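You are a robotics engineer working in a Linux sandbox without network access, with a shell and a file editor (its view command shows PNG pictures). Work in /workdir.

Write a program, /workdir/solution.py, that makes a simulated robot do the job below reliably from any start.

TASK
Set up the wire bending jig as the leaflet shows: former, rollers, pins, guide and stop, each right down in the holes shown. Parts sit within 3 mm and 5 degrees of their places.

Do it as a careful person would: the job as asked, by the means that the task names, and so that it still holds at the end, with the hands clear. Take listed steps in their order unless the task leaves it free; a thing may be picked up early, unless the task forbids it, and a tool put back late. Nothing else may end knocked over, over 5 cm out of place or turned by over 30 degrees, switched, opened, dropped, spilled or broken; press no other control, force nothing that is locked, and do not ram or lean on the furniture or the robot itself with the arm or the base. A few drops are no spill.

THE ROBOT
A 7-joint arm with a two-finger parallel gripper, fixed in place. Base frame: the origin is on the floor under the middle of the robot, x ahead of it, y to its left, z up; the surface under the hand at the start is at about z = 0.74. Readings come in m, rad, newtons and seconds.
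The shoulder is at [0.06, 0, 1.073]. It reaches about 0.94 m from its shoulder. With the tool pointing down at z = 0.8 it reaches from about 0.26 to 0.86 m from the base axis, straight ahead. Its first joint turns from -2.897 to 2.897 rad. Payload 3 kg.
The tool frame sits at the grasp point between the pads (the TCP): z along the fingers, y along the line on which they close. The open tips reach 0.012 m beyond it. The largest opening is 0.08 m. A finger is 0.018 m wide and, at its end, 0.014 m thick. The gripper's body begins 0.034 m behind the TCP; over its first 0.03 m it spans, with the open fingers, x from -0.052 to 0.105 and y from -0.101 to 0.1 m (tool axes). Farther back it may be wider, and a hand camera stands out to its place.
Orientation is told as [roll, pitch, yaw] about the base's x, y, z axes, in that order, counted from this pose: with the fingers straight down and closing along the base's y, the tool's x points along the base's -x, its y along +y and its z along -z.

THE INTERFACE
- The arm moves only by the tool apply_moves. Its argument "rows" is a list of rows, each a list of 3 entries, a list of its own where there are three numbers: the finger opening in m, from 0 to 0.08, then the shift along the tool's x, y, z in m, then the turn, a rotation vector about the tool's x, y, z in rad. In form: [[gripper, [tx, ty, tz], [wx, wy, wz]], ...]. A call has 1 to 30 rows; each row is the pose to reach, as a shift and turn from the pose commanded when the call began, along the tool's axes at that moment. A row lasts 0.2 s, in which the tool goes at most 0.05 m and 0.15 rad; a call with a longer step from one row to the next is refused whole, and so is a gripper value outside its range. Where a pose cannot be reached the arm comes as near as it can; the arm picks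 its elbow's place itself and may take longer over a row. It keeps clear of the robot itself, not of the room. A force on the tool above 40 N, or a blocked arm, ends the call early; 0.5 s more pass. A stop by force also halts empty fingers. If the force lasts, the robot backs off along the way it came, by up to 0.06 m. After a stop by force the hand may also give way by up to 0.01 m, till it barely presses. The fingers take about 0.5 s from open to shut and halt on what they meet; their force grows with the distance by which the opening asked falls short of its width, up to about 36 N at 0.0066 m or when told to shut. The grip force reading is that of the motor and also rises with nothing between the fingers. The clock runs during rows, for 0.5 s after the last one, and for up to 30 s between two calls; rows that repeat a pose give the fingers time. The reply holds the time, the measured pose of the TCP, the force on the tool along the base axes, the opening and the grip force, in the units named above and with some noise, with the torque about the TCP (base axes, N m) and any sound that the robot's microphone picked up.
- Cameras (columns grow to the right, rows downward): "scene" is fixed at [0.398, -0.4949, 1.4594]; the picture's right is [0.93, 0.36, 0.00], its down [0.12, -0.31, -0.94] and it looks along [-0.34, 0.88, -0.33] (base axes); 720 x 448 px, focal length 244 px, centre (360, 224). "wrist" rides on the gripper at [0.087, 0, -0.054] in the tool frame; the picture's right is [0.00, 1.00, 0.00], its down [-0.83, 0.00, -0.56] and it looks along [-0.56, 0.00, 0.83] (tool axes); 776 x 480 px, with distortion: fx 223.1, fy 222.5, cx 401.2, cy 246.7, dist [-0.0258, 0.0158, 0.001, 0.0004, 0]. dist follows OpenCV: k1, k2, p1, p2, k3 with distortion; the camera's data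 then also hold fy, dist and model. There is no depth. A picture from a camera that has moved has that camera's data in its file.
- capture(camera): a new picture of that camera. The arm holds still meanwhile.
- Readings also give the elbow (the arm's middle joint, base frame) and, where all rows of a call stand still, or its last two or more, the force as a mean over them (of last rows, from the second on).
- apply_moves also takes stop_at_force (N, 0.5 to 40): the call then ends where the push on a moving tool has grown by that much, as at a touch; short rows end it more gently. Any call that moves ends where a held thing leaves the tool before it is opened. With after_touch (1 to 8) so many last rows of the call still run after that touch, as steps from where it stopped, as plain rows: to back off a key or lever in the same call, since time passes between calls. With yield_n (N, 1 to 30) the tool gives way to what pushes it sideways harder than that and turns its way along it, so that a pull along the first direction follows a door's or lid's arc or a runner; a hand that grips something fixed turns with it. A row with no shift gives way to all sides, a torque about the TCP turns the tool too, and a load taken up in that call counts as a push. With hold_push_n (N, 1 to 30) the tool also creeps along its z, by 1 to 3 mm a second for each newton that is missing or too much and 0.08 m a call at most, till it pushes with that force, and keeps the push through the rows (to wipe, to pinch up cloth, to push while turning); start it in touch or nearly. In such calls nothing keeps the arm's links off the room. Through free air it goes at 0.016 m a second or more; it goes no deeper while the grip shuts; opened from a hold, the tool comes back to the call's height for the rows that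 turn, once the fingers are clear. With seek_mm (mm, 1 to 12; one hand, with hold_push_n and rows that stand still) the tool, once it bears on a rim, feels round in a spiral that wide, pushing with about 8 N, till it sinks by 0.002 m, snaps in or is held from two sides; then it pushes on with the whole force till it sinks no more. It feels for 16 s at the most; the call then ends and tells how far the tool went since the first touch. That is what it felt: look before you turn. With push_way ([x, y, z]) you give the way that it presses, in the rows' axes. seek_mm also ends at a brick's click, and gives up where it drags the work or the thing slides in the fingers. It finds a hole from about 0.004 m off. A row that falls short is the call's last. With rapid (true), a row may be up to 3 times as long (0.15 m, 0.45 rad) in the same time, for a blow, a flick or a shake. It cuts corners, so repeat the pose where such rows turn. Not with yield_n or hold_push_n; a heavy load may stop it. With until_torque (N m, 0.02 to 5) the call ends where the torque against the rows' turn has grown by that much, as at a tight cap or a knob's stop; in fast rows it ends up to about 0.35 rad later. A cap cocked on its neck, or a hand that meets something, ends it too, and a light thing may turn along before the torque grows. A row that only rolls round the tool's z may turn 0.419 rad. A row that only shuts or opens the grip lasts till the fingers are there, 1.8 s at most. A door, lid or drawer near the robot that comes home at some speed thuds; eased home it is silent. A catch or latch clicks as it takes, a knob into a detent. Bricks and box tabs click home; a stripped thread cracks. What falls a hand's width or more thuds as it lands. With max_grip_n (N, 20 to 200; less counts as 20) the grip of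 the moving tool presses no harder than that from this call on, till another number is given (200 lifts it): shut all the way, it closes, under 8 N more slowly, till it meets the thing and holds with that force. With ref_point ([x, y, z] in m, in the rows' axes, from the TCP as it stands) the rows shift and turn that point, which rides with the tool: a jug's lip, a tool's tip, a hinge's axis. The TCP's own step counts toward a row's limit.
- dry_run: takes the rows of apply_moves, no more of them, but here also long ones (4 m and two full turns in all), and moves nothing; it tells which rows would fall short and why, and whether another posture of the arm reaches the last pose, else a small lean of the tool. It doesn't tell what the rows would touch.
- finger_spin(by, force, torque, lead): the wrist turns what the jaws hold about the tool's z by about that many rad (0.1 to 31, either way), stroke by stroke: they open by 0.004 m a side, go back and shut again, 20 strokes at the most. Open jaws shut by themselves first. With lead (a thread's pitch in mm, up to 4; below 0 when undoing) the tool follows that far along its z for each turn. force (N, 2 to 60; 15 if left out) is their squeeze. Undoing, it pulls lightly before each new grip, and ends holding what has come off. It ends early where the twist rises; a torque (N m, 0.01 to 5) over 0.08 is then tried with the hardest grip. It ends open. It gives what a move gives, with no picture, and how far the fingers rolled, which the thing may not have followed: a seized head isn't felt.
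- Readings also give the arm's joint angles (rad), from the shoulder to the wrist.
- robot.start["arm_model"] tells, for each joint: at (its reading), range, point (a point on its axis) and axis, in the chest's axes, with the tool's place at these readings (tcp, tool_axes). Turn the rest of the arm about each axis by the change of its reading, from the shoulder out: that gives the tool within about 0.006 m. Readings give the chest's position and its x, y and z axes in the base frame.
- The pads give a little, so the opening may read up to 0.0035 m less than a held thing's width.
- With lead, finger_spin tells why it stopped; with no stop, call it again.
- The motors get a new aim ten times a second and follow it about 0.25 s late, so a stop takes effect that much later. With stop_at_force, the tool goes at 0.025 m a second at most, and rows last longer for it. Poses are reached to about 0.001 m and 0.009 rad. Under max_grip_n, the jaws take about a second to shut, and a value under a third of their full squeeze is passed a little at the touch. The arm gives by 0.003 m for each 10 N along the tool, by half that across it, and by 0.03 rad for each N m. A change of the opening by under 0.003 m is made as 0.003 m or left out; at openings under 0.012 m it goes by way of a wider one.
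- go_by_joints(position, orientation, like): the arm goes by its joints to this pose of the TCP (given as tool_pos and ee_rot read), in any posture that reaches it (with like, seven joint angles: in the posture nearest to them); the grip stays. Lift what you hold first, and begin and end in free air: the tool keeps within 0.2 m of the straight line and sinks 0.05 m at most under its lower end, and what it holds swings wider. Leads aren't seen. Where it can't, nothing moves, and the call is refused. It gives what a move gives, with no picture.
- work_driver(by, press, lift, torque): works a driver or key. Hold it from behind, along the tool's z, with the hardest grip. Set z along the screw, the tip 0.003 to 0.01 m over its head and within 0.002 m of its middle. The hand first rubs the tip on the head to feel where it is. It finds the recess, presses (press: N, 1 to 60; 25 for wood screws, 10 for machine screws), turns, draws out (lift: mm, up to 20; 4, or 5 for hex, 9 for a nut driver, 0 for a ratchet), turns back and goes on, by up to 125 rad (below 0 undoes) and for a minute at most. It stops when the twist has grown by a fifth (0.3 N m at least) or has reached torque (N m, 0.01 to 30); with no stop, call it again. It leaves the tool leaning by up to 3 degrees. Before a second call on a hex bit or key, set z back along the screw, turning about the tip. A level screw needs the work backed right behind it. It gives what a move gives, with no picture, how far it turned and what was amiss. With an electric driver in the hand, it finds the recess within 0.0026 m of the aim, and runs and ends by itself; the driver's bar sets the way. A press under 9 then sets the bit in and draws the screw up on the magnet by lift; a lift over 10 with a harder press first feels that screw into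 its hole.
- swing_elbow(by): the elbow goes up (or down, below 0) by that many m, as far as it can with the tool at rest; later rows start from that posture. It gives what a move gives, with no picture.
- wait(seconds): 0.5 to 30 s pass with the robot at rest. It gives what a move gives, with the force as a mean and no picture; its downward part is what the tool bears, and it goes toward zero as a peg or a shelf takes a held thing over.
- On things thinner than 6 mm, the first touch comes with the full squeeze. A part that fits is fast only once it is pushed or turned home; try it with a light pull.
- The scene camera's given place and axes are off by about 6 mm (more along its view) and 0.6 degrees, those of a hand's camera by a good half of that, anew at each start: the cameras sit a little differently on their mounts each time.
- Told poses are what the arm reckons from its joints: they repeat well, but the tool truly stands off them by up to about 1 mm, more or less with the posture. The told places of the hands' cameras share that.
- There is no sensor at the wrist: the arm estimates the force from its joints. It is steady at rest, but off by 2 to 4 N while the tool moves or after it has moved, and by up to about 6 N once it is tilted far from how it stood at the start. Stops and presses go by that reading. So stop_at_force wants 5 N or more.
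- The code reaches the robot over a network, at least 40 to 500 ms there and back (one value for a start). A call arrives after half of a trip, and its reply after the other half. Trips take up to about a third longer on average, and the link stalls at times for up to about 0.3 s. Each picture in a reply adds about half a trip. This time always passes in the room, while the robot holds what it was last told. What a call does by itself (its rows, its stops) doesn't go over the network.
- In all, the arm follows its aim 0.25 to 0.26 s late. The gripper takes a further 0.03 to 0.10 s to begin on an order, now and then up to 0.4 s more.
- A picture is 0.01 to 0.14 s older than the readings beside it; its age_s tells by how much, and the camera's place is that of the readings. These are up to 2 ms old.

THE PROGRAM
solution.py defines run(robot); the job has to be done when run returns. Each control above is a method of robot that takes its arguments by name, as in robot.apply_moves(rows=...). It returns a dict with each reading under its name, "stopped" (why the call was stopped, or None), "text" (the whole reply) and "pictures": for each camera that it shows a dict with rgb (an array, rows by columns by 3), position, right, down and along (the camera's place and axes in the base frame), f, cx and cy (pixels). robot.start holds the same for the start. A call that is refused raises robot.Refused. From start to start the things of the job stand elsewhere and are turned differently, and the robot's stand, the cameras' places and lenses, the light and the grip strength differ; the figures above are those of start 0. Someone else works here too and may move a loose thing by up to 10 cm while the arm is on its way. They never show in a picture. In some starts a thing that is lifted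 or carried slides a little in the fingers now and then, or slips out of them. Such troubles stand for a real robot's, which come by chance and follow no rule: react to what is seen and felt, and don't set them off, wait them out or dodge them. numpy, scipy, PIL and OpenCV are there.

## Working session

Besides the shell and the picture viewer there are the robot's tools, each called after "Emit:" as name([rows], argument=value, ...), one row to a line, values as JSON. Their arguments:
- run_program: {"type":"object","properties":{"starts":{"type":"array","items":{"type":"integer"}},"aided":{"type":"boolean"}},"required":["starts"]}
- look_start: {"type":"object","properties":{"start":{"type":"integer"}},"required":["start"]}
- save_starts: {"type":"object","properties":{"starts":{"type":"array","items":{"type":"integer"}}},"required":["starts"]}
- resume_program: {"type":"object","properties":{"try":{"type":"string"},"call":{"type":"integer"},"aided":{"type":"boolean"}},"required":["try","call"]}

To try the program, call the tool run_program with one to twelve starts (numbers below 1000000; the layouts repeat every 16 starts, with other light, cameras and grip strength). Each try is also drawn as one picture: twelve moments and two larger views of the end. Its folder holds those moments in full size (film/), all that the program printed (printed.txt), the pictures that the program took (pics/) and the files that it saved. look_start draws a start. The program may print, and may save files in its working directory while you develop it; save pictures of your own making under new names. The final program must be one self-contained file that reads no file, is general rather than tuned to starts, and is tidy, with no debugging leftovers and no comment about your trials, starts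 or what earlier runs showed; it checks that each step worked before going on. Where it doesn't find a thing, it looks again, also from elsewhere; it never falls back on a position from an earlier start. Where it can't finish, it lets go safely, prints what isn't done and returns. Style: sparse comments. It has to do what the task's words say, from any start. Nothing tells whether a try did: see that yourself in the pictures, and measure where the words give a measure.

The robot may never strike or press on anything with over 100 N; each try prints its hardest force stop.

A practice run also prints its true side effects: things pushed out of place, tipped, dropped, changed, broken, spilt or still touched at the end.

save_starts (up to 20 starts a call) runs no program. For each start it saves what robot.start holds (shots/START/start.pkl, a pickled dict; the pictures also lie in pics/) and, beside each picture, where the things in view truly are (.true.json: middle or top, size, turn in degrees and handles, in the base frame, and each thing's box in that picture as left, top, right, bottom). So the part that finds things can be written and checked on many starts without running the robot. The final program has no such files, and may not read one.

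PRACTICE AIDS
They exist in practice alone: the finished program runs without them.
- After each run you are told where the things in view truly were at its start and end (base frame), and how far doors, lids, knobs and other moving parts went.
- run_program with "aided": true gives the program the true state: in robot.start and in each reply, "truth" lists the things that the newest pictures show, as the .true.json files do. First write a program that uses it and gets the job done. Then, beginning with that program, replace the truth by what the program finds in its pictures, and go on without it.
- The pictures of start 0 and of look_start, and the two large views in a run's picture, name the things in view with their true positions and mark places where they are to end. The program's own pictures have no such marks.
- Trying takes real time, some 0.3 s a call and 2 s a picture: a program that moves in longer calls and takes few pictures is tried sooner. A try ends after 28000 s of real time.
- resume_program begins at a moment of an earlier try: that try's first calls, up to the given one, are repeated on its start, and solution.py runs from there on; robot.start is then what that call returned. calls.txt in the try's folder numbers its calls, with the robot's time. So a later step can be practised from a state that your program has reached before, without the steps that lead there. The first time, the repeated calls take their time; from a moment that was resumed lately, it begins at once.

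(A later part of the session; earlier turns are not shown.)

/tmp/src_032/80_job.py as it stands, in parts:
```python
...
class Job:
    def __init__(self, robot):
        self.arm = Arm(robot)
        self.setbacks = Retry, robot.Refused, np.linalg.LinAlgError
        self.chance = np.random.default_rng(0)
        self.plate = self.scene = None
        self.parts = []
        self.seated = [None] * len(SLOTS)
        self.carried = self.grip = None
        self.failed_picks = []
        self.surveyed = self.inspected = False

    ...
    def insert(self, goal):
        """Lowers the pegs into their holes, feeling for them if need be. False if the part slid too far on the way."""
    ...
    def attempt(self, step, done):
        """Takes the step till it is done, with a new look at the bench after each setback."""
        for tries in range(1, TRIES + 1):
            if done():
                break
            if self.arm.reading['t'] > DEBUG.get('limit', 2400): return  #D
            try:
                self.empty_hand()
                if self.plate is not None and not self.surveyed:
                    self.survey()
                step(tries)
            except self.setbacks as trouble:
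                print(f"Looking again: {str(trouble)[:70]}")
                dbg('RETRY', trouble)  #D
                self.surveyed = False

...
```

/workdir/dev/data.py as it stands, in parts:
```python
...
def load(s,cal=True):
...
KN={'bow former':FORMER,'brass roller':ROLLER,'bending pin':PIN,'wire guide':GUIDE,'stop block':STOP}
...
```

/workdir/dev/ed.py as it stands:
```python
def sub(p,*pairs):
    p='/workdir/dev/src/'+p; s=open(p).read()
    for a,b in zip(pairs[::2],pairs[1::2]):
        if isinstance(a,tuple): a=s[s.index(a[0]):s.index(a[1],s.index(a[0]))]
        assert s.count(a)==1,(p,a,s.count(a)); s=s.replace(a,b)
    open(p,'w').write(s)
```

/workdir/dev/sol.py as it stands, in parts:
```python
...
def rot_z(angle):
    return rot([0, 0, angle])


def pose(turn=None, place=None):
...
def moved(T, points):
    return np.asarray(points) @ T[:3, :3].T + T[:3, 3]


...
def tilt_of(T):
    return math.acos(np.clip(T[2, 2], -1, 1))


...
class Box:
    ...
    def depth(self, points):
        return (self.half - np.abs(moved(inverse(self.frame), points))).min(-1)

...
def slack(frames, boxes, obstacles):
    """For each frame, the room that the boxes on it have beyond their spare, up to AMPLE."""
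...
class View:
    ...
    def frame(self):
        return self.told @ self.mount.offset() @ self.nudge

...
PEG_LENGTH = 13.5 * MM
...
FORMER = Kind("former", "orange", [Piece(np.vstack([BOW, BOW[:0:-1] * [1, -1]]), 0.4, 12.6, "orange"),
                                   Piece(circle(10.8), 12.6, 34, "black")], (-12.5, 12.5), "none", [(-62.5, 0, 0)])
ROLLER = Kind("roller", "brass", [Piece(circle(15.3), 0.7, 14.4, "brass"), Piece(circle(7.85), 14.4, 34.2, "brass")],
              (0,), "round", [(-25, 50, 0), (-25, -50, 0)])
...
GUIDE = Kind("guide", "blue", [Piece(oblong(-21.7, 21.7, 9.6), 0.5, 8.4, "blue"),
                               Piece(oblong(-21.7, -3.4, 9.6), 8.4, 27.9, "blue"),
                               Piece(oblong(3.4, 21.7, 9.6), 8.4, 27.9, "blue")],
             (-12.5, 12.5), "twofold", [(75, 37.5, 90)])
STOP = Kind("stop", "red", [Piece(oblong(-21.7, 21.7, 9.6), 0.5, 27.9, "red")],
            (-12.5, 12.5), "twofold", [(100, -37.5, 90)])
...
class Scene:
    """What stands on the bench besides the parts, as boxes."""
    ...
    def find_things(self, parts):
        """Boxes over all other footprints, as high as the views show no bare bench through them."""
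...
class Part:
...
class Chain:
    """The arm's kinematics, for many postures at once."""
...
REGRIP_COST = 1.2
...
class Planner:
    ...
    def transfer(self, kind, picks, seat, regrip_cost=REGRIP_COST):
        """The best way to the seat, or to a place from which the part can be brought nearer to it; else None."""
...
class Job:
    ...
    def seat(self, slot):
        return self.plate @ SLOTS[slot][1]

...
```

View /workdir/v/a.png

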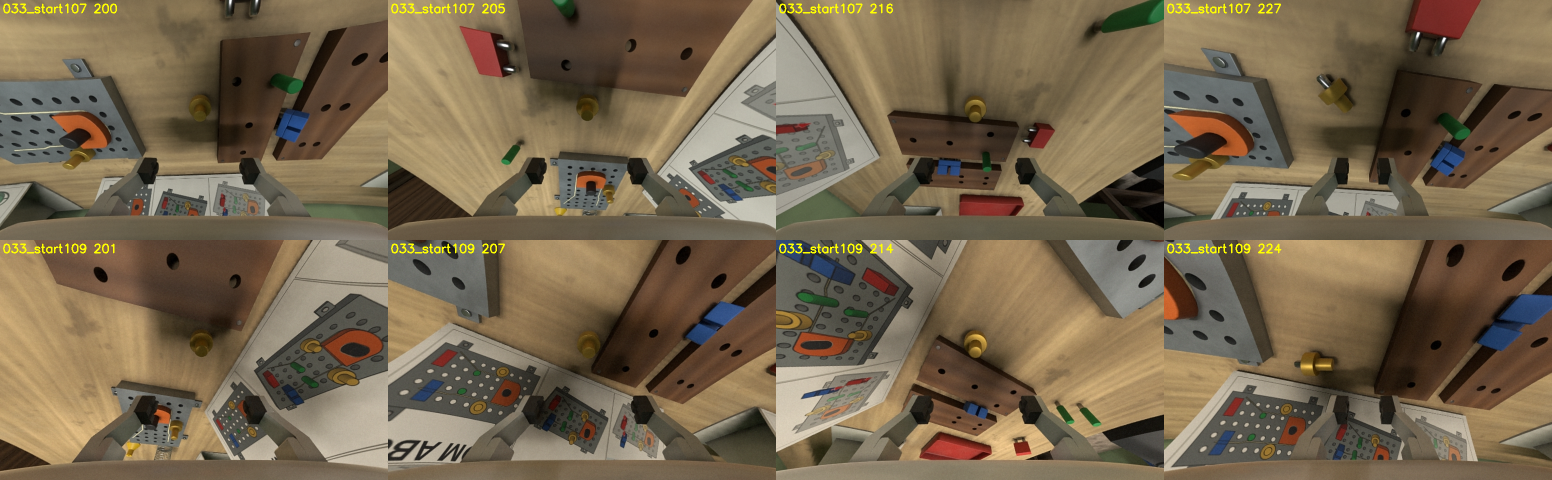

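```bash
cd /workdir && cat > dev/z20.py <<'E'
from data import *
import collections
poses=pickle.load(open('dev/poses.pkl','rb'))
A=collections.defaultdict(list)
for s in range(16,32):
    D=load(s); P=D['plate'][:3,3]; sc=Scene(D['plate'],D['views']['survey']+D['views']['cal'])
    lf=min(sc.leaflets,key=lambda b:abs(b.frame[1,3]-P[1]-0.17))
    print(s,'plate',P[:2].round(3),'leaflet',(lf.frame[:2,3]-P[:2]).round(3),round(np.degrees(math.atan2(lf.frame[1,0],lf.frame[0,0]))))
    for k,t in enumerate(D['parts']): A[k,t['name']].append((*((np.array(t['centre'][:2])-P[:2])*1000).round().astype(int),round(np.degrees(tilt_of(poses[s,k])))))
for k,v in A.items(): print(k,' '.join('%d,%d,t%d'%x for x in v))
E
python dev/z20.py; cat dev/z12.py; sed -n 30,60p dev/data.py
```

```text
16 plate [ 0.625 -0.038] leaflet [0.323 0.192] -2
17 plate [ 0.675 -0.238] leaflet [0.318 0.22 ] 2
18 plate [ 0.624 -0.289] leaflet [0.29  0.165] 0
19 plate [ 0.626 -0.088] leaflet [0.33  0.069] -1
20 plate [ 0.725 -0.089] leaflet [0.323 0.249] -1
21 plate [ 0.675 -0.188] leaflet [0.313 0.167] -1
22 plate [ 0.626 -0.088] leaflet [0.321 0.187] 0
23 plate [ 0.625 -0.038] leaflet [0.316 0.268] 1
24 plate [ 0.625 -0.189] leaflet [0.302 0.162] 2
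25 plate [ 0.674 -0.138] leaflet [0.303 0.098] -6
26 plate [ 0.675 -0.038] leaflet [0.321 0.187] 0
27 plate [ 0.625 -0.187] leaflet [0.32  0.187] 0
28 plate [ 0.626 -0.186] leaflet [0.327 0.18 ] 1
29 plate [ 0.675 -0.088] leaflet [0.282 0.263] -5
30 plate [ 0.675 -0.088] leaflet [0.3   0.085] -8
31 plate [ 0.675 -0.188] leaflet [0.324 0.236] 0
(0, 'brass roller') 148,301,t93 37,233,t92 39,220,t110 74,255,t0 97,200,t1 -13,234,t110 -74,163,t0 38,184,t18
(1, 'bending pin') -47,374,t1 -144,269,t1 -63,224,t0 -5,239,t1 -109,192,t0 -245,276,t0 -44,241,t1 -147,278,t0 -70,203,t0
(2, 'brass roller') 63,383,t29 142,353,t70 11,325,t0 151,285,t92 -17,230,t111 36,381,t26 10,325,t0 -29,246,t0 2,381,t27 -28,241,t92
(3, 'bending pin') -160,393,t0 -152,381,t1 -149,384,t1 -60,296,t1 -216,400,t1 -215,328,t1 -101,379,t0 -187,277,t0 -201,277,t1 -85,262,t0
(4, 'stop block') -269,393,t1 260,420,t2 251,414,t2
(5, 'wire guide') -15,443,t1 -16,443,t1 -21,507,t6 -3,517,t2 -15,444,t0 -14,443,t1 -15,443,t1 11,382,t45 -16,441,t1 -15,443,t1 -18,380,t43
(6, 'bow former') 214,475,t1 59,448,t1 100,511,t27 60,449,t1 61,448,t1 60,448,t1 122,383,t8 86,558,t1 60,448,t1 60,448,t1
(4, 'wire guide') 16,384,t44 -8,384,t0 -26,381,t44
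(5, 'bow former') 60,448,t1 61,449,t1 60,449,t1 59,448,t1 60,448,t1
(6, 'stop block') 172,518,t3 116,505,t0 109,558,t1 -254,461,t1
(0, 'bending pin') 48,188,t1 -60,297,t0 -22,268,t0 -173,118,t0 -155,140,t0 -192,277,t0 -104,189,t1
(3, 'brass roller') -27,382,t1 41,385,t40 41,384,t40 75,324,t0
(1, 'brass roller') 122,338,t0 75,324,t0 27,212,t1 115,245,t0 67,378,t40 57,250,t0
(2, 'stop block') -214,346,t1 132,348,t2 -141,315,t94 133,313,t1 -257,206,t0
(4, 'bending pin') -52,388,t50 -84,387,t49 -140,421,t90 -60,345,t0 -157,393,t0
(6, 'wire guide') -7,515,t1 17,518,t1
(0, 'stop block') -182,120,t1
(4, 'brass roller') 121,312,t1 -29,383,t29 75,324,t1 75,324,t0
(4, 'bow former') 60,448,t1
(3, 'stop block') -144,294,t94 -65,384,t7
(2, 'bending pin') -238,253,t0
(1, 'stop block') -48,193,t2
from data import *
from t16 import lean
poses=pickle.load(open('dev/poses.pkl','rb'))
def hard(files):
    last=None
    for f in files:
        for s,kn,T,seat,others,wa,wq in pickle.load(open(f,'rb')):
            if s!=last:
                D=load(s); vs=D['views']['survey']+D['views']['cal']; sc=Scene(D['plate'],vs); ch=Chain(D['start']); last=s
                sc.find_things([Part(KN[t['name']],poses[s,k]) for k,t in enumerate(D['parts'])])
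            K={k.name:k for k in KINDS}
            yield s,sc,Planner(ch,sc,[Part(K[n],U) for n,U in others],np.random.default_rng(1)),K[kn],T,seat,wq
if __name__=='__main__':
    ok=n=0
    for s,sc,pl,kind,T,seat,wq in hard(sys.argv[1:]):
        t0=time.time(); Q=pl.pinches(kind,T); t1=time.time()-t0; w=pl.transfer(kind,Q,None); n+=1; ok+=bool(w)
        print(n-1,s,kind.name,'t%.0f'%np.degrees(tilt_of(T)),(moved(T,kind.middle)-sc.plate[:3,3]).round(3)[:2],'r %.2f'%np.hypot(*T[:2,3]),'was',wq,'now',len(Q),'%.0fs'%t1,w and ('w%.0f'%w.pick.handle.width,lean(w.pick.tool),'c %.2f'%w.pick.cost,(moved(inverse(w.pick.hold),PAD_MIDDLE*UP)*1000).round(),'-> t%.0f'%np.degrees(tilt_of(w.goal))),flush=True)
    print(ok,n)
    ims=[cv2.copyMakeBorder(np.ascontiguousarray(i),0,h-i.shape[0],0,w-i.shape[1],0) for i in ims]
    while len(ims)%cols: ims.append(ims[0]*0)
    return np.vstack([np.hstack(ims[i:i+cols]) for i in range(0,len(ims),cols)])
KN={'bow former':FORMER,'brass roller':ROLLER,'bending pin':PIN,'wire guide':GUIDE,'stop block':STOP}
def overlay(kind,T,v,S=4,half=48,blockers=()):
    c=v.project(moved(T,kind.middle)); lo=np.rint(c-half).astype(int)
    M=np.float32([[S,0,-lo[0]*S],[0,S,-lo[1]*S]])
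    im=cv2.warpAffine(v.rgb[...,::-1],M,(2*half*S,2*half*S),flags=cv2.INTER_CUBIC)
    im=(255*(im/255.)**0.7).astype(np.uint8)
    for piece,_,uv in outlines(kind,T,v):
        cv2.polylines(im,[np.rint((uv-lo)*S*16).astype(np.int32)],True,(255,255,255) if piece.colour!='steel' else (255,255,0),1,cv2.LINE_AA,4)
    return im
def bbox_centre(kind,T): return moved(T,(kind.corners.min(0)+kind.corners.max(0))/2)
```

```bash
cd /workdir && cat > dev/z21.py <<'E'
# random upright placements in the far half of the scatter region
from data import *
from t16 import lean
poses=pickle.load(open('dev/poses.pkl','rb'))
def chain(pl,kind,T,seat):
    o=[]
    for k in range(5):
        for src,aim in ((pl.picks,seat),(pl.askew_picks,seat),(pl.askew_picks,seat),(pl.pinches,None)):
            w=pl.transfer(kind,src(kind,T),aim,REGRIP_COST*(1+k))
            if w: break
        if not w: return o+['NONE'],False
        o.append(src.__name__[:3]); T=w.goal
        if w.seats and np.linalg.norm(T[:3,3]-seat[:3,3])<1e-4: return o,True
    return o,False
out=[]
for s in map(int,sys.argv[2:]):
    D=load(s); sc=Scene(D['plate'],D['views']['survey']+D['views']['cal']); ch=Chain(D['start']); P=D['plate'][:3,3]
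    sc.find_things([Part(KN[t['name']],poses[s,k]) for k,t in enumerate(D['parts'])]); rng=np.random.default_rng(s+100)
    for kind,xs,ys,n in ((FORMER,(0.12,0.25),(0.33,0.6),3),(ROLLER,(0.1,0.2),(0.12,0.42),3),(GUIDE,(0.1,0.2),(0.25,0.58),1),(STOP,(0.12,0.28),(0.15,0.58),4)):
        for _ in range(n):
            for _ in range(200):
                T=pose(rot_z(rng.uniform(0,6.28)),[P[0]+rng.uniform(*xs),P[1]+rng.uniform(*ys),sc.level+PEG_LENGTH])
                if slack(T,kind.boxes,sc.blockers+sc.trays+sc.things)[0]>0: break
            else: continue
            t0=time.time(); pl=Planner(ch,sc,[],np.random.default_rng(0)); o,ok=chain(pl,kind,T,D['plate']@kind.places[0])
            gap=min(-b.depth(moved(T,kind.skin)).max() for b in sc.leaflets)
            print(s,kind.name,((T[:2,3]-P[:2])*1000).round(),'r %.3f'%np.hypot(T[0,3]-0.06,T[1,3]),'leaf %.0f'%(gap*1000),ok,*o,'%.0fs'%(time.time()-t0),flush=True)
            out.append((s,kind.name,T,ok)); pickle.dump(out,open(sys.argv[1],'wb'))
E
(python dev/z21.py /tmp/m1.pkl 16 18 20 22 24 26 28 30 > /tmp/m1.txt 2>&1 &); (python dev/z21.py /tmp/m2.pkl 17 19 21 23 25 27 29 31 > /tmp/m2.txt 2>&1 &) ; sleep 560; cat /tmp/m1.txt /tmp/m2.txt | wc -l
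```

```text
176
```

```bash
cd /workdir && pgrep -f z21; cat /tmp/m1.txt /tmp/m2.txt | grep -c True; cat /tmp/m1.txt /tmp/m2.txt | grep -E "False|pin|ask" | sort -k2,2 -k1,1n; cat /tmp/m1.txt /tmp/m2.txt | awk '{print $2}' | sort | uniq -c
```

```text
147
16 former [234. 588.] r 0.970 leaf 21 False NONE 4s
16 former [243. 502.] r 0.932 leaf 64 False NONE 3s
17 former [234. 573.] r 0.913 leaf 61 False NONE 4s
20 former [169. 594.] r 0.974 leaf 13 False NONE 3s
20 former [239. 512.] r 0.998 leaf 15 False NONE 3s
26 former [237. 580.] r 1.010 leaf 29 False NONE 3s
26 former [242. 473.] r 0.962 leaf 39 False NONE 3s
29 former [166. 578.] r 0.922 leaf 30 False NONE 4s
29 former [221. 544.] r 0.952 leaf 24 False NONE 2s
30 former [186. 523.] r 0.912 leaf 90 False NONE 3s
20 guide [144. 536.] r 0.924 leaf 48 False NONE 3s
16 stop [211. 510.] r 0.908 leaf 90 True ask pic 12s
16 stop [271. 572.] r 0.992 leaf 50 False NONE 3s
20 stop [168. 482.] r 0.921 leaf 4 False NONE 3s
20 stop [205. 497.] r 0.961 leaf 20 False NONE 5s
20 stop [239. 514.] r 0.999 leaf 38 False NONE 3s
21 stop [191. 468.] r 0.853 leaf 67 True ask 11s
21 stop [278. 474.] r 0.938 leaf 71 False NONE 4s
22 stop [208. 499.] r 0.876 leaf 77 True ask pic 10s
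22 stop [237. 459.] r 0.884 leaf 40 True ask pic 11s
22 stop [244. 572.] r 0.943 leaf 61 False NONE 4s
22 stop [263. 503.] r 0.927 leaf 83 False NONE 4s
23 stop [163. 499.] r 0.861 leaf 8 True ask pic 13s
23 stop [220. 557.] r 0.941 leaf 64 False NONE 3s
23 stop [255. 559.] r 0.971 leaf 55 False NONE 4s
24 stop [256. 520.] r 0.886 leaf 129 True ask pic 13s
24 stop [279. 488.] r 0.896 leaf 90 True ask 6s
25 stop [162. 571.] r 0.889 leaf 51 True ask pic 8s
25 stop [247. 452.] r 0.917 leaf 116 False NONE 3s
25 stop [248. 363.] r 0.891 leaf 22 True ask 6s
25 stop [257. 403.] r 0.911 leaf 74 True ask pic 14s
26 stop [191. 450.] r 0.906 leaf 29 False NONE 4s
26 stop [209. 520.] r 0.955 leaf 95 False NONE 3s
28 stop [206. 421.] r 0.806 leaf 7 True ask 5s
28 stop [224. 457.] r 0.835 leaf 46 True ask 7s
28 stop [230. 484.] r 0.849 leaf 69 True ask pic 8s
29 stop [182. 535.] r 0.914 leaf 32 False NONE 4s
29 stop [231. 536.] r 0.957 leaf 33 False NONE 6s
29 stop [264. 525.] r 0.981 leaf 28 False NONE 4s
30 stop [208. 355.] r 0.866 leaf 16 True ask pic 9s
30 stop [268. 477.] r 0.965 leaf 145 False NONE 3s
31 stop [177. 478.] r 0.843 leaf 5 True ask 6s
31 stop [240. 563.] r 0.934 leaf 79 False NONE 3s
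31 stop [274. 500.] r 0.942 leaf 27 False NONE 2s
     48 former
     16 guide
     48 roller
     64 stop
```

```bash
cd /workdir && python - <<'E'
import sys
sys.path.insert(0,'dev')
from ed import sub
sub('80_job.py',
 'self.setbacks = Retry, robot.Refused, np.linalg.LinAlgError', 'self.setbacks = Retry, robot.Refused, ValueError, IndexError',
 '''print(f"Looking again: {str(trouble)[:70]}")''', '''print(f"Looking again: {str(trouble).split(';')[0]}")''')
E
python -c "import numpy as np; print(issubclass(np.linalg.LinAlgError, ValueError))"
bash dev/build.sh final && python dev/lint.py && cp solution.py /tmp/final_034.py && rm -rf /tmp/src_034 && cp -r dev/src /tmp/src_034 && grep -n "#" solution.py | grep -v -- "-----" ; grep -nE "open\(|pickle|truth|import " solution.py
```

```text
True
unused def run
2052 lines
291:            # Glare clips red first, and so makes warm colours look paler than they are.
569:# Places: along the plate, across it (mm from its middle hole) and the turn, as the leaflet's top view shows them.
1260:# Where the pads take a part (mm): x, height, the height they must stay above, the axis they shut along, width.
1261:# Those with no such floor are for a part that lies with its pegs up.
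1277:# How a part may be left on the bench when it cannot go into holes at once, the best first: degrees about its x and y.
1381:# A way to take a part, and one to leave it: its pose then, and whether that is in holes.
1712:    # ---- going places
1756:    # ---- looking
1881:    # ---- handling
2:import collections
3:import contextlib
4:import functools
5:import itertools
6:import math
8:import cv2
9:import numpy as np
10:from scipy import ndimage
11:from scipy.optimize import least_squares
12:from scipy.spatial import cKDTree
13:from scipy.spatial.transform import Rotation
```

Emit:
run_program(starts=[111,112,113,114,115,116,117,118,119,120,121,122])

```text
start 111: the program ran to its end; ended at 813 s after 465 calls; force stops 0; side effects: none; picture: runs/034_start111/film.png
truly, at the start (base frame, m): bow former middle [0.735, 0.26, 0.768], turned -90.0 degrees; brass roller middle [0.75, 0.136, 0.768], turned -90.0 degrees; brass roller middle [0.713, -0.004, 0.764], turned -9.0 degrees; bending pin middle [0.59, 0.074, 0.764], turned -136.0 degrees; bending pin middle [0.605, 0.015, 0.764], turned 29.0 degrees; wire guide middle [0.657, 0.192, 0.758], turned 3.0 degrees; stop block middle [0.418, 0.018, 0.761], turned 46.0 degrees; wing nut middle [0.445, 0.601, 0.937], turned -90.0 degrees; scrap tray middle [0.56, 0.455, 0.752], turned -90.0 degrees
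truly, at the end (base frame, m): bow former middle [0.675, -0.121, 0.77], turned -90.0 degrees; brass roller middle [0.625, -0.163, 0.77], turned -91.0 degrees; brass roller middle [0.725, -0.163, 0.77], turned -21.0 degrees; bending pin middle [0.65, -0.213, 0.77], turned -158.0 degrees; bending pin middle [0.7, -0.213, 0.77], turned 38.0 degrees; wire guide middle [0.713, -0.263, 0.767], turned 180.0 degrees; stop block middle [0.637, -0.288, 0.767], turned 180.0 degrees; feeder cone middle [0.595, -0.385, 0.757], turned -90.0 degrees; mesh tube middle [0.705, -0.385, 0.795], turned -90.0 degrees
Looking again: stopped in row 9: the held thing left the tool
Looking again: stopped in row 8: the held thing left the tool
Looking again: stopped in row 11: the held thing left the tool
The jig is set up.

start 112: the program ran to its end; ended at 666 s after 355 calls; force stops 0; side effects: none; picture: runs/034_start112/film.png
truly, at the start (base frame, m): bow former middle [0.839, 0.437, 0.764], turned 88.0 degrees; brass roller middle [0.773, 0.263, 0.755], turned 94.0 degrees; brass roller middle [0.688, 0.345, 0.762], turned -140.0 degrees; bending pin middle [0.465, 0.355, 0.764], turned 145.0 degrees; bending pin middle [0.578, 0.336, 0.764], turned -151.0 degrees; wire guide middle [0.61, 0.405, 0.765], turned -90.0 degrees; stop block middle [0.356, 0.355, 0.761], turned 134.0 degrees; feeder cone middle [0.545, -0.235, 0.757], turned -90.0 degrees; mesh tube middle [0.655, -0.235, 0.795], turned -90.0 degrees
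truly, at the end (base frame, m): bow former middle [0.625, 0.029, 0.77], turned -90.0 degrees; brass roller middle [0.675, -0.013, 0.77], turned 162.0 degrees; brass roller middle [0.575, -0.013, 0.77], turned -43.0 degrees; bending pin middle [0.6, -0.063, 0.77], turned 104.0 degrees; bending pin middle [0.65, -0.063, 0.77], turned 167.0 degrees; wire guide middle [0.663, -0.113, 0.767], turned 180.0 degrees; stop block middle [0.588, -0.138, 0.767], turned 180.0 degrees; feeder cone middle [0.545, -0.235, 0.757], turned -90.0 degrees; mesh tube middle [0.655, -0.235, 0.795], turned -90.0 degrees
Looking again: the former is not in the fingers as it should be
The jig is set up.

start 113: the program ran to its end; ended at 667 s after 361 calls; force stops 0; side effects: none; picture: runs/034_start113/film.png
truly, at the start (base frame, m): bow former middle [0.735, 0.21, 0.768], turned -90.0 degrees; brass roller middle [0.817, 0.115, 0.758], turned 151.0 degrees; brass roller middle [0.712, -0.005, 0.755], turned 178.0 degrees; bending pin middle [0.523, 0.143, 0.764], turned 67.0 degrees; bending pin middle [0.531, 0.031, 0.764], turned -11.0 degrees; wire guide middle [0.691, 0.146, 0.758], turned 3.0 degrees; stop block middle [0.847, 0.28, 0.761], turned 177.0 degrees; scrap tray middle [0.56, 0.405, 0.752], turned -90.0 degrees
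truly, at the end (base frame, m): bow former middle [0.675, -0.171, 0.77], turned -90.0 degrees; brass roller middle [0.625, -0.213, 0.77], turned -144.0 degrees; brass roller middle [0.725, -0.213, 0.77], turned -54.0 degrees; bending pin middle [0.65, -0.263, 0.77], turned 25.0 degrees; bending pin middle [0.7, -0.263, 0.77], turned -25.0 degrees; wire guide middle [0.712, -0.313, 0.767], turned 180.0 degrees; stop block middle [0.638, -0.338, 0.767], turned 0.0 degrees; feeder cone middle [0.595, -0.435, 0.757], turned -90.0 degrees; mesh tube middle [0.705, -0.435, 0.795], turned -90.0 degrees
The jig is set up.

start 114: the program ran to its end; ended at 656 s after 303 calls; force stops 0; side effects: none; picture: runs/034_start114/film.png
truly, at the start (base frame, m): bow former middle [0.685, 0.16, 0.768], turned -90.0 degrees; brass roller middle [0.663, -0.069, 0.755], turned 169.0 degrees; brass roller middle [0.635, 0.036, 0.768], turned -90.0 degrees; bending pin middle [0.475, 0.095, 0.764], turned -71.0 degrees; bending pin middle [0.561, -0.065, 0.764], turned 153.0 degrees; wire guide middle [0.616, 0.095, 0.761], turned 4.0 degrees; stop block middle [0.74, 0.216, 0.761], turned -168.0 degrees
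truly, at the end (base frame, m): bow former middle [0.625, -0.221, 0.77], turned -90.0 degrees; brass roller middle [0.675, -0.263, 0.77], turned -18.0 degrees; brass roller middle [0.575, -0.263, 0.77], turned -78.0 degrees; bending pin middle [0.6, -0.313, 0.77], turned -121.0 degrees; bending pin middle [0.65, -0.313, 0.77], turned 135.0 degrees; wire guide middle [0.662, -0.363, 0.767], turned -180.0 degrees; stop block middle [0.587, -0.388, 0.767], turned 0.0 degrees; feeder cone middle [0.545, -0.485, 0.757], turned -90.0 degrees; mesh tube middle [0.655, -0.485, 0.795], turned -90.0 degrees; bending jig leaflet middle [0.858, -0.122, 0.873], turned -89.0 degrees
The jig is set up.

start 115: the program ran to its end; ended at 600 s after 323 calls; force stops 0; side effects: none; picture: runs/034_start115/film.png
truly, at the start (base frame, m): bow former middle [0.685, 0.36, 0.768], turned -90.0 degrees; brass roller middle [0.777, 0.197, 0.755], turned -79.0 degrees; brass roller middle [0.599, 0.294, 0.764], turned -82.0 degrees; bending pin middle [0.621, 0.151, 0.764], turned 40.0 degrees; bending pin middle [0.674, 0.1, 0.764], turned 122.0 degrees; wire guide middle [0.61, 0.355, 0.765], turned -90.0 degrees; stop block middle [0.886, 0.332, 0.761], turned -28.0 degrees; feeder cone middle [0.545, -0.285, 0.757], turned -90.0 degrees; mesh tube middle [0.655, -0.285, 0.795], turned -90.0 degrees
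truly, at the end (base frame, m): bow former middle [0.625, -0.021, 0.77], turned -90.0 degrees; brass roller middle [0.575, -0.063, 0.77], turned -21.0 degrees; brass roller middle [0.675, -0.063, 0.77], turned -142.0 degrees; bending pin middle [0.6, -0.113, 0.77], turned -37.0 degrees; bending pin middle [0.65, -0.113, 0.77], turned 119.0 degrees; wire guide middle [0.663, -0.163, 0.767], turned 180.0 degrees; stop block middle [0.588, -0.188, 0.767], turned 180.0 degrees; feeder cone middle [0.545, -0.285, 0.757], turned -90.0 degrees; mesh tube middle [0.655, -0.285, 0.795], turned -90.0 degrees
The jig is set up.

start 116: the program ran to its end; ended at 499 s after 275 calls; force stops 0; side effects: none; picture: runs/034_start116/film.png
truly, at the start (base frame, m): bow former middle [0.785, 0.36, 0.768], turned -90.0 degrees; brass roller middle [0.847, 0.249, 0.764], turned 86.0 degrees; brass roller middle [0.766, 0.296, 0.761], turned -21.0 degrees; bending pin middle [0.673, 0.299, 0.758], turned 33.0 degrees; bending pin middle [0.665, 0.208, 0.768], turned -90.0 degrees; wire guide middle [0.718, 0.426, 0.761], turned 152.0 degrees; stop block middle [0.511, 0.257, 0.761], turned -154.0 degrees
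truly, at the end (base frame, m): bow former middle [0.725, -0.021, 0.77], turned -90.0 degrees; brass roller middle [0.775, -0.063, 0.77], turned 73.0 degrees; brass roller middle [0.675, -0.063, 0.77], turned -44.0 degrees; bending pin middle [0.7, -0.113, 0.77], turned 135.0 degrees; bending pin middle [0.75, -0.113, 0.77], turned -128.0 degrees; wire guide middle [0.763, -0.163, 0.767], turned 0.0 degrees; stop block middle [0.688, -0.188, 0.767], turned 0.0 degrees; feeder cone middle [0.645, -0.285, 0.757], turned -90.0 degrees; mesh tube middle [0.755, -0.285, 0.795], turned -90.0 degrees
The jig is set up.

start 117: the program ran to its end; ended at 534 s after 294 calls; force stops 0; side effects: none; picture: runs/034_start117/film.png
truly, at the start (base frame, m): bow former middle [0.775, 0.323, 0.763], turned 139.0 degrees; brass roller middle [0.796, 0.124, 0.764], turned -157.0 degrees; brass roller middle [0.658, 0.042, 0.755], turned -11.0 degrees; bending pin middle [0.566, 0.004, 0.764], turned 85.0 degrees; bending pin middle [0.615, 0.108, 0.768], turned -90.0 degrees; wire guide middle [0.654, 0.319, 0.763], turned -77.0 degrees; stop block middle [0.493, -0.068, 0.761], turned 142.0 degrees; scrap tray middle [0.56, 0.455, 0.752], turned -90.0 degrees
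truly, at the end (base frame, m): bow former middle [0.675, -0.121, 0.77], turned -90.0 degrees; brass roller middle [0.725, -0.163, 0.77], turned -176.0 degrees; brass roller middle [0.625, -0.163, 0.77], turned 163.0 degrees; bending pin middle [0.7, -0.213, 0.77], turned 66.0 degrees; bending pin middle [0.65, -0.213, 0.77], turned -112.0 degrees; wire guide middle [0.713, -0.263, 0.767], turned 179.0 degrees; stop block middle [0.638, -0.288, 0.767], turned 0.0 degrees; feeder cone middle [0.595, -0.385, 0.757], turned -90.0 degrees; mesh tube middle [0.705, -0.385, 0.795], turned -90.0 degrees
The jig is set up.

start 118: the program ran to its end; ended at 521 s after 289 calls; force stops 0; side effects: none; picture: runs/034_start118/film.png
truly, at the start (base frame, m): bow former middle [0.685, 0.36, 0.768], turned -90.0 degrees; brass roller middle [0.7, 0.167, 0.764], turned -33.0 degrees; brass roller middle [0.667, 0.296, 0.76], turned 124.0 degrees; bending pin middle [0.542, 0.299, 0.758], turned -168.0 degrees; bending pin middle [0.381, 0.188, 0.764], turned -64.0 degrees; wire guide middle [0.643, 0.43, 0.761], turned -45.0 degrees; stop block middle [0.758, 0.26, 0.761], turned 61.0 degrees; wing nut middle [0.395, 0.701, 0.937], turned -90.0 degrees; door rail middle [0.395, 0.79, 0.916], turned -90.0 degrees; scrap tray middle [0.51, 0.555, 0.752], turned -90.0 degrees; rusty mesh middle [0.395, 0.79, 0.84], turned -90.0 degrees; hutch door frame middle [0.386, 0.79, 0.841], turned -90.0 degrees
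truly, at the end (base frame, m): bow former middle [0.625, -0.021, 0.77], turned -90.0 degrees; brass roller middle [0.675, -0.063, 0.77], turned -57.0 degrees; brass roller middle [0.575, -0.063, 0.77], turned 117.0 degrees; bending pin middle [0.6, -0.113, 0.77], turned -74.0 degrees; bending pin middle [0.65, -0.113, 0.77], turned -110.0 degrees; wire guide middle [0.663, -0.163, 0.767], turned 180.0 degrees; stop block middle [0.587, -0.188, 0.767], turned 0.0 degrees; feeder cone middle [0.545, -0.285, 0.757], turned -90.0 degrees; mesh tube middle [0.655, -0.285, 0.795], turned -90.0 degrees
The jig is set up.

start 119: the program ran to its end; ended at 630 s after 276 calls; force stops 0; side effects: none; picture: runs/034_start119/film.png
truly, at the start (base frame, m): bow former middle [0.685, 0.41, 0.768], turned -90.0 degrees; brass roller middle [0.7, 0.286, 0.768], turned -90.0 degrees; brass roller middle [0.661, 0.343, 0.763], turned 52.0 degrees; bending pin middle [0.409, 0.362, 0.764], turned -119.0 degrees; bending pin middle [0.603, 0.23, 0.764], turned -19.0 degrees; wire guide middle [0.622, 0.479, 0.761], turned -146.0 degrees; stop block middle [0.734, 0.52, 0.761], turned 112.0 degrees; feeder cone middle [0.545, -0.235, 0.757], turned -90.0 degrees; mesh tube middle [0.655, -0.235, 0.795], turned -90.0 degrees
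truly, at the end (base frame, m): bow former middle [0.625, 0.029, 0.77], turned -89.0 degrees; brass roller middle [0.675, -0.013, 0.77], turned -127.0 degrees; brass roller middle [0.575, -0.013, 0.77], turned -34.0 degrees; bending pin middle [0.6, -0.063, 0.77], turned -171.0 degrees; bending pin middle [0.65, -0.063, 0.77], turned -55.0 degrees; wire guide middle [0.663, -0.113, 0.767], turned 0.0 degrees; stop block middle [0.588, -0.138, 0.767], turned 0.0 degrees; feeder cone middle [0.545, -0.235, 0.757], turned -90.0 degrees; mesh tube middle [0.655, -0.235, 0.795], turned -90.0 degrees
The jig is set up.

start 120: the program ran to its end; ended at 557 s after 294 calls; force stops 0; side effects: none; picture: runs/034_start120/film.png
truly, at the start (base frame, m): bow former middle [0.685, 0.26, 0.768], turned -90.0 degrees; brass roller middle [0.722, 0.011, 0.764], turned -130.0 degrees; brass roller middle [0.635, 0.136, 0.768], turned -90.0 degrees; bending pin middle [0.41, 0.139, 0.764], turned -114.0 degrees; bending pin middle [0.581, 0.052, 0.764], turned -175.0 degrees; wire guide middle [0.61, 0.255, 0.765], turned -90.0 degrees; stop block middle [0.876, 0.225, 0.761], turned 31.0 degrees; scrap tray middle [0.51, 0.455, 0.752], turned -90.0 degrees; bending jig leaflet middle [0.872, -0.028, 0.873], turned -88.0 degrees
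truly, at the end (base frame, m): bow former middle [0.625, -0.121, 0.77], turned -90.0 degrees; brass roller middle [0.675, -0.163, 0.77], turned -140.0 degrees; brass roller middle [0.575, -0.163, 0.77], turned -83.0 degrees; bending pin middle [0.6, -0.213, 0.77], turned -173.0 degrees; bending pin middle [0.65, -0.213, 0.77], turned 110.0 degrees; wire guide middle [0.663, -0.263, 0.767], turned 180.0 degrees; stop block middle [0.587, -0.288, 0.767], turned 0.0 degrees; feeder cone middle [0.545, -0.385, 0.757], turned -90.0 degrees; mesh tube middle [0.655, -0.385, 0.795], turned -90.0 degrees
The jig is set up.

start 121: the program ran to its end; ended at 577 s after 293 calls; force stops 0; side effects: none; picture: runs/034_start121/film.png
truly, at the start (base frame, m): bow former middle [0.735, 0.31, 0.768], turned -90.0 degrees; brass roller middle [0.701, 0.074, 0.764], turned -113.0 degrees; brass roller middle [0.645, 0.245, 0.763], turned -172.0 degrees; bending pin middle [0.573, 0.241, 0.764], turned -6.0 degrees; bending pin middle [0.501, -0.02, 0.764], turned 101.0 degrees; wire guide middle [0.66, 0.305, 0.765], turned -90.0 degrees; stop block middle [0.533, 0.177, 0.75], turned 67.0 degrees; feeder cone middle [0.595, -0.335, 0.757], turned -90.0 degrees; mesh tube middle [0.705, -0.335, 0.795], turned -90.0 degrees
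truly, at the end (base frame, m): bow former middle [0.675, -0.071, 0.77], turned -90.0 degrees; brass roller middle [0.725, -0.113, 0.77], turned -129.0 degrees; brass roller middle [0.625, -0.113, 0.77], turned 135.0 degrees; bending pin middle [0.65, -0.163, 0.77], turned -49.0 degrees; bending pin middle [0.7, -0.163, 0.77], turned 85.0 degrees; wire guide middle [0.713, -0.213, 0.767], turned 180.0 degrees; stop block middle [0.637, -0.238, 0.767], turned 0.0 degrees; feeder cone middle [0.595, -0.335, 0.757], turned -90.0 degrees; mesh tube middle [0.705, -0.335, 0.795], turned -90.0 degrees
The jig is set up.

start 122: the program ran to its end; ended at 945 s after 516 calls; force stops 0; side effects: none; picture: runs/034_start122/film.png
truly, at the start (base frame, m): bow former middle [0.735, 0.41, 0.768], turned -90.0 degrees; brass roller middle [0.75, 0.286, 0.768], turned -90.0 degrees; brass roller middle [0.662, 0.196, 0.755], turned -171.0 degrees; bending pin middle [0.535, 0.383, 0.747], turned -89.0 degrees; bending pin middle [0.528, 0.24, 0.764], turned -118.0 degrees; wire guide middle [0.66, 0.405, 0.765], turned -90.0 degrees; stop block middle [0.808, 0.275, 0.761], turned 48.0 degrees
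truly, at the end (base frame, m): bow former middle [0.675, 0.029, 0.77], turned -90.0 degrees; brass roller middle [0.725, -0.013, 0.77], turned -129.0 degrees; brass roller middle [0.625, -0.013, 0.77], turned 32.0 degrees; bending pin middle [0.65, -0.063, 0.77], turned 60.0 degrees; bending pin middle [0.7, -0.063, 0.77], turned 160.0 degrees; wire guide middle [0.713, -0.113, 0.767], turned 180.0 degrees; stop block middle [0.638, -0.138, 0.767], turned 0.0 degrees; feeder cone middle [0.595, -0.235, 0.757], turned -90.0 degrees; mesh tube middle [0.705, -0.235, 0.795], turned -90.0 degrees
Looking again: stopped in row 6: the held thing left the tool
Looking again: stopped in row 9: the held thing left the tool
Looking again: stopped in row 5: the held thing left the tool
The jig is set up.
```

```bash
cd /workdir && cmp solution.py /tmp/final_034.py && echo same && ls runs | tail -15 && ls runs/034_start112 && cat runs/034_start112/printed.txt | head -40
```

```text
same
033_start109
033_start110
033_start99
034_start111
034_start112
034_start113
034_start114
034_start115
034_start116
034_start117
034_start118
034_start119
034_start120
034_start121
034_start122
calls.txt
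film
film.png
pics
printed.txt
solution.py
Looking again: the former is not in the fingers as it should be
The jig is set up.
```

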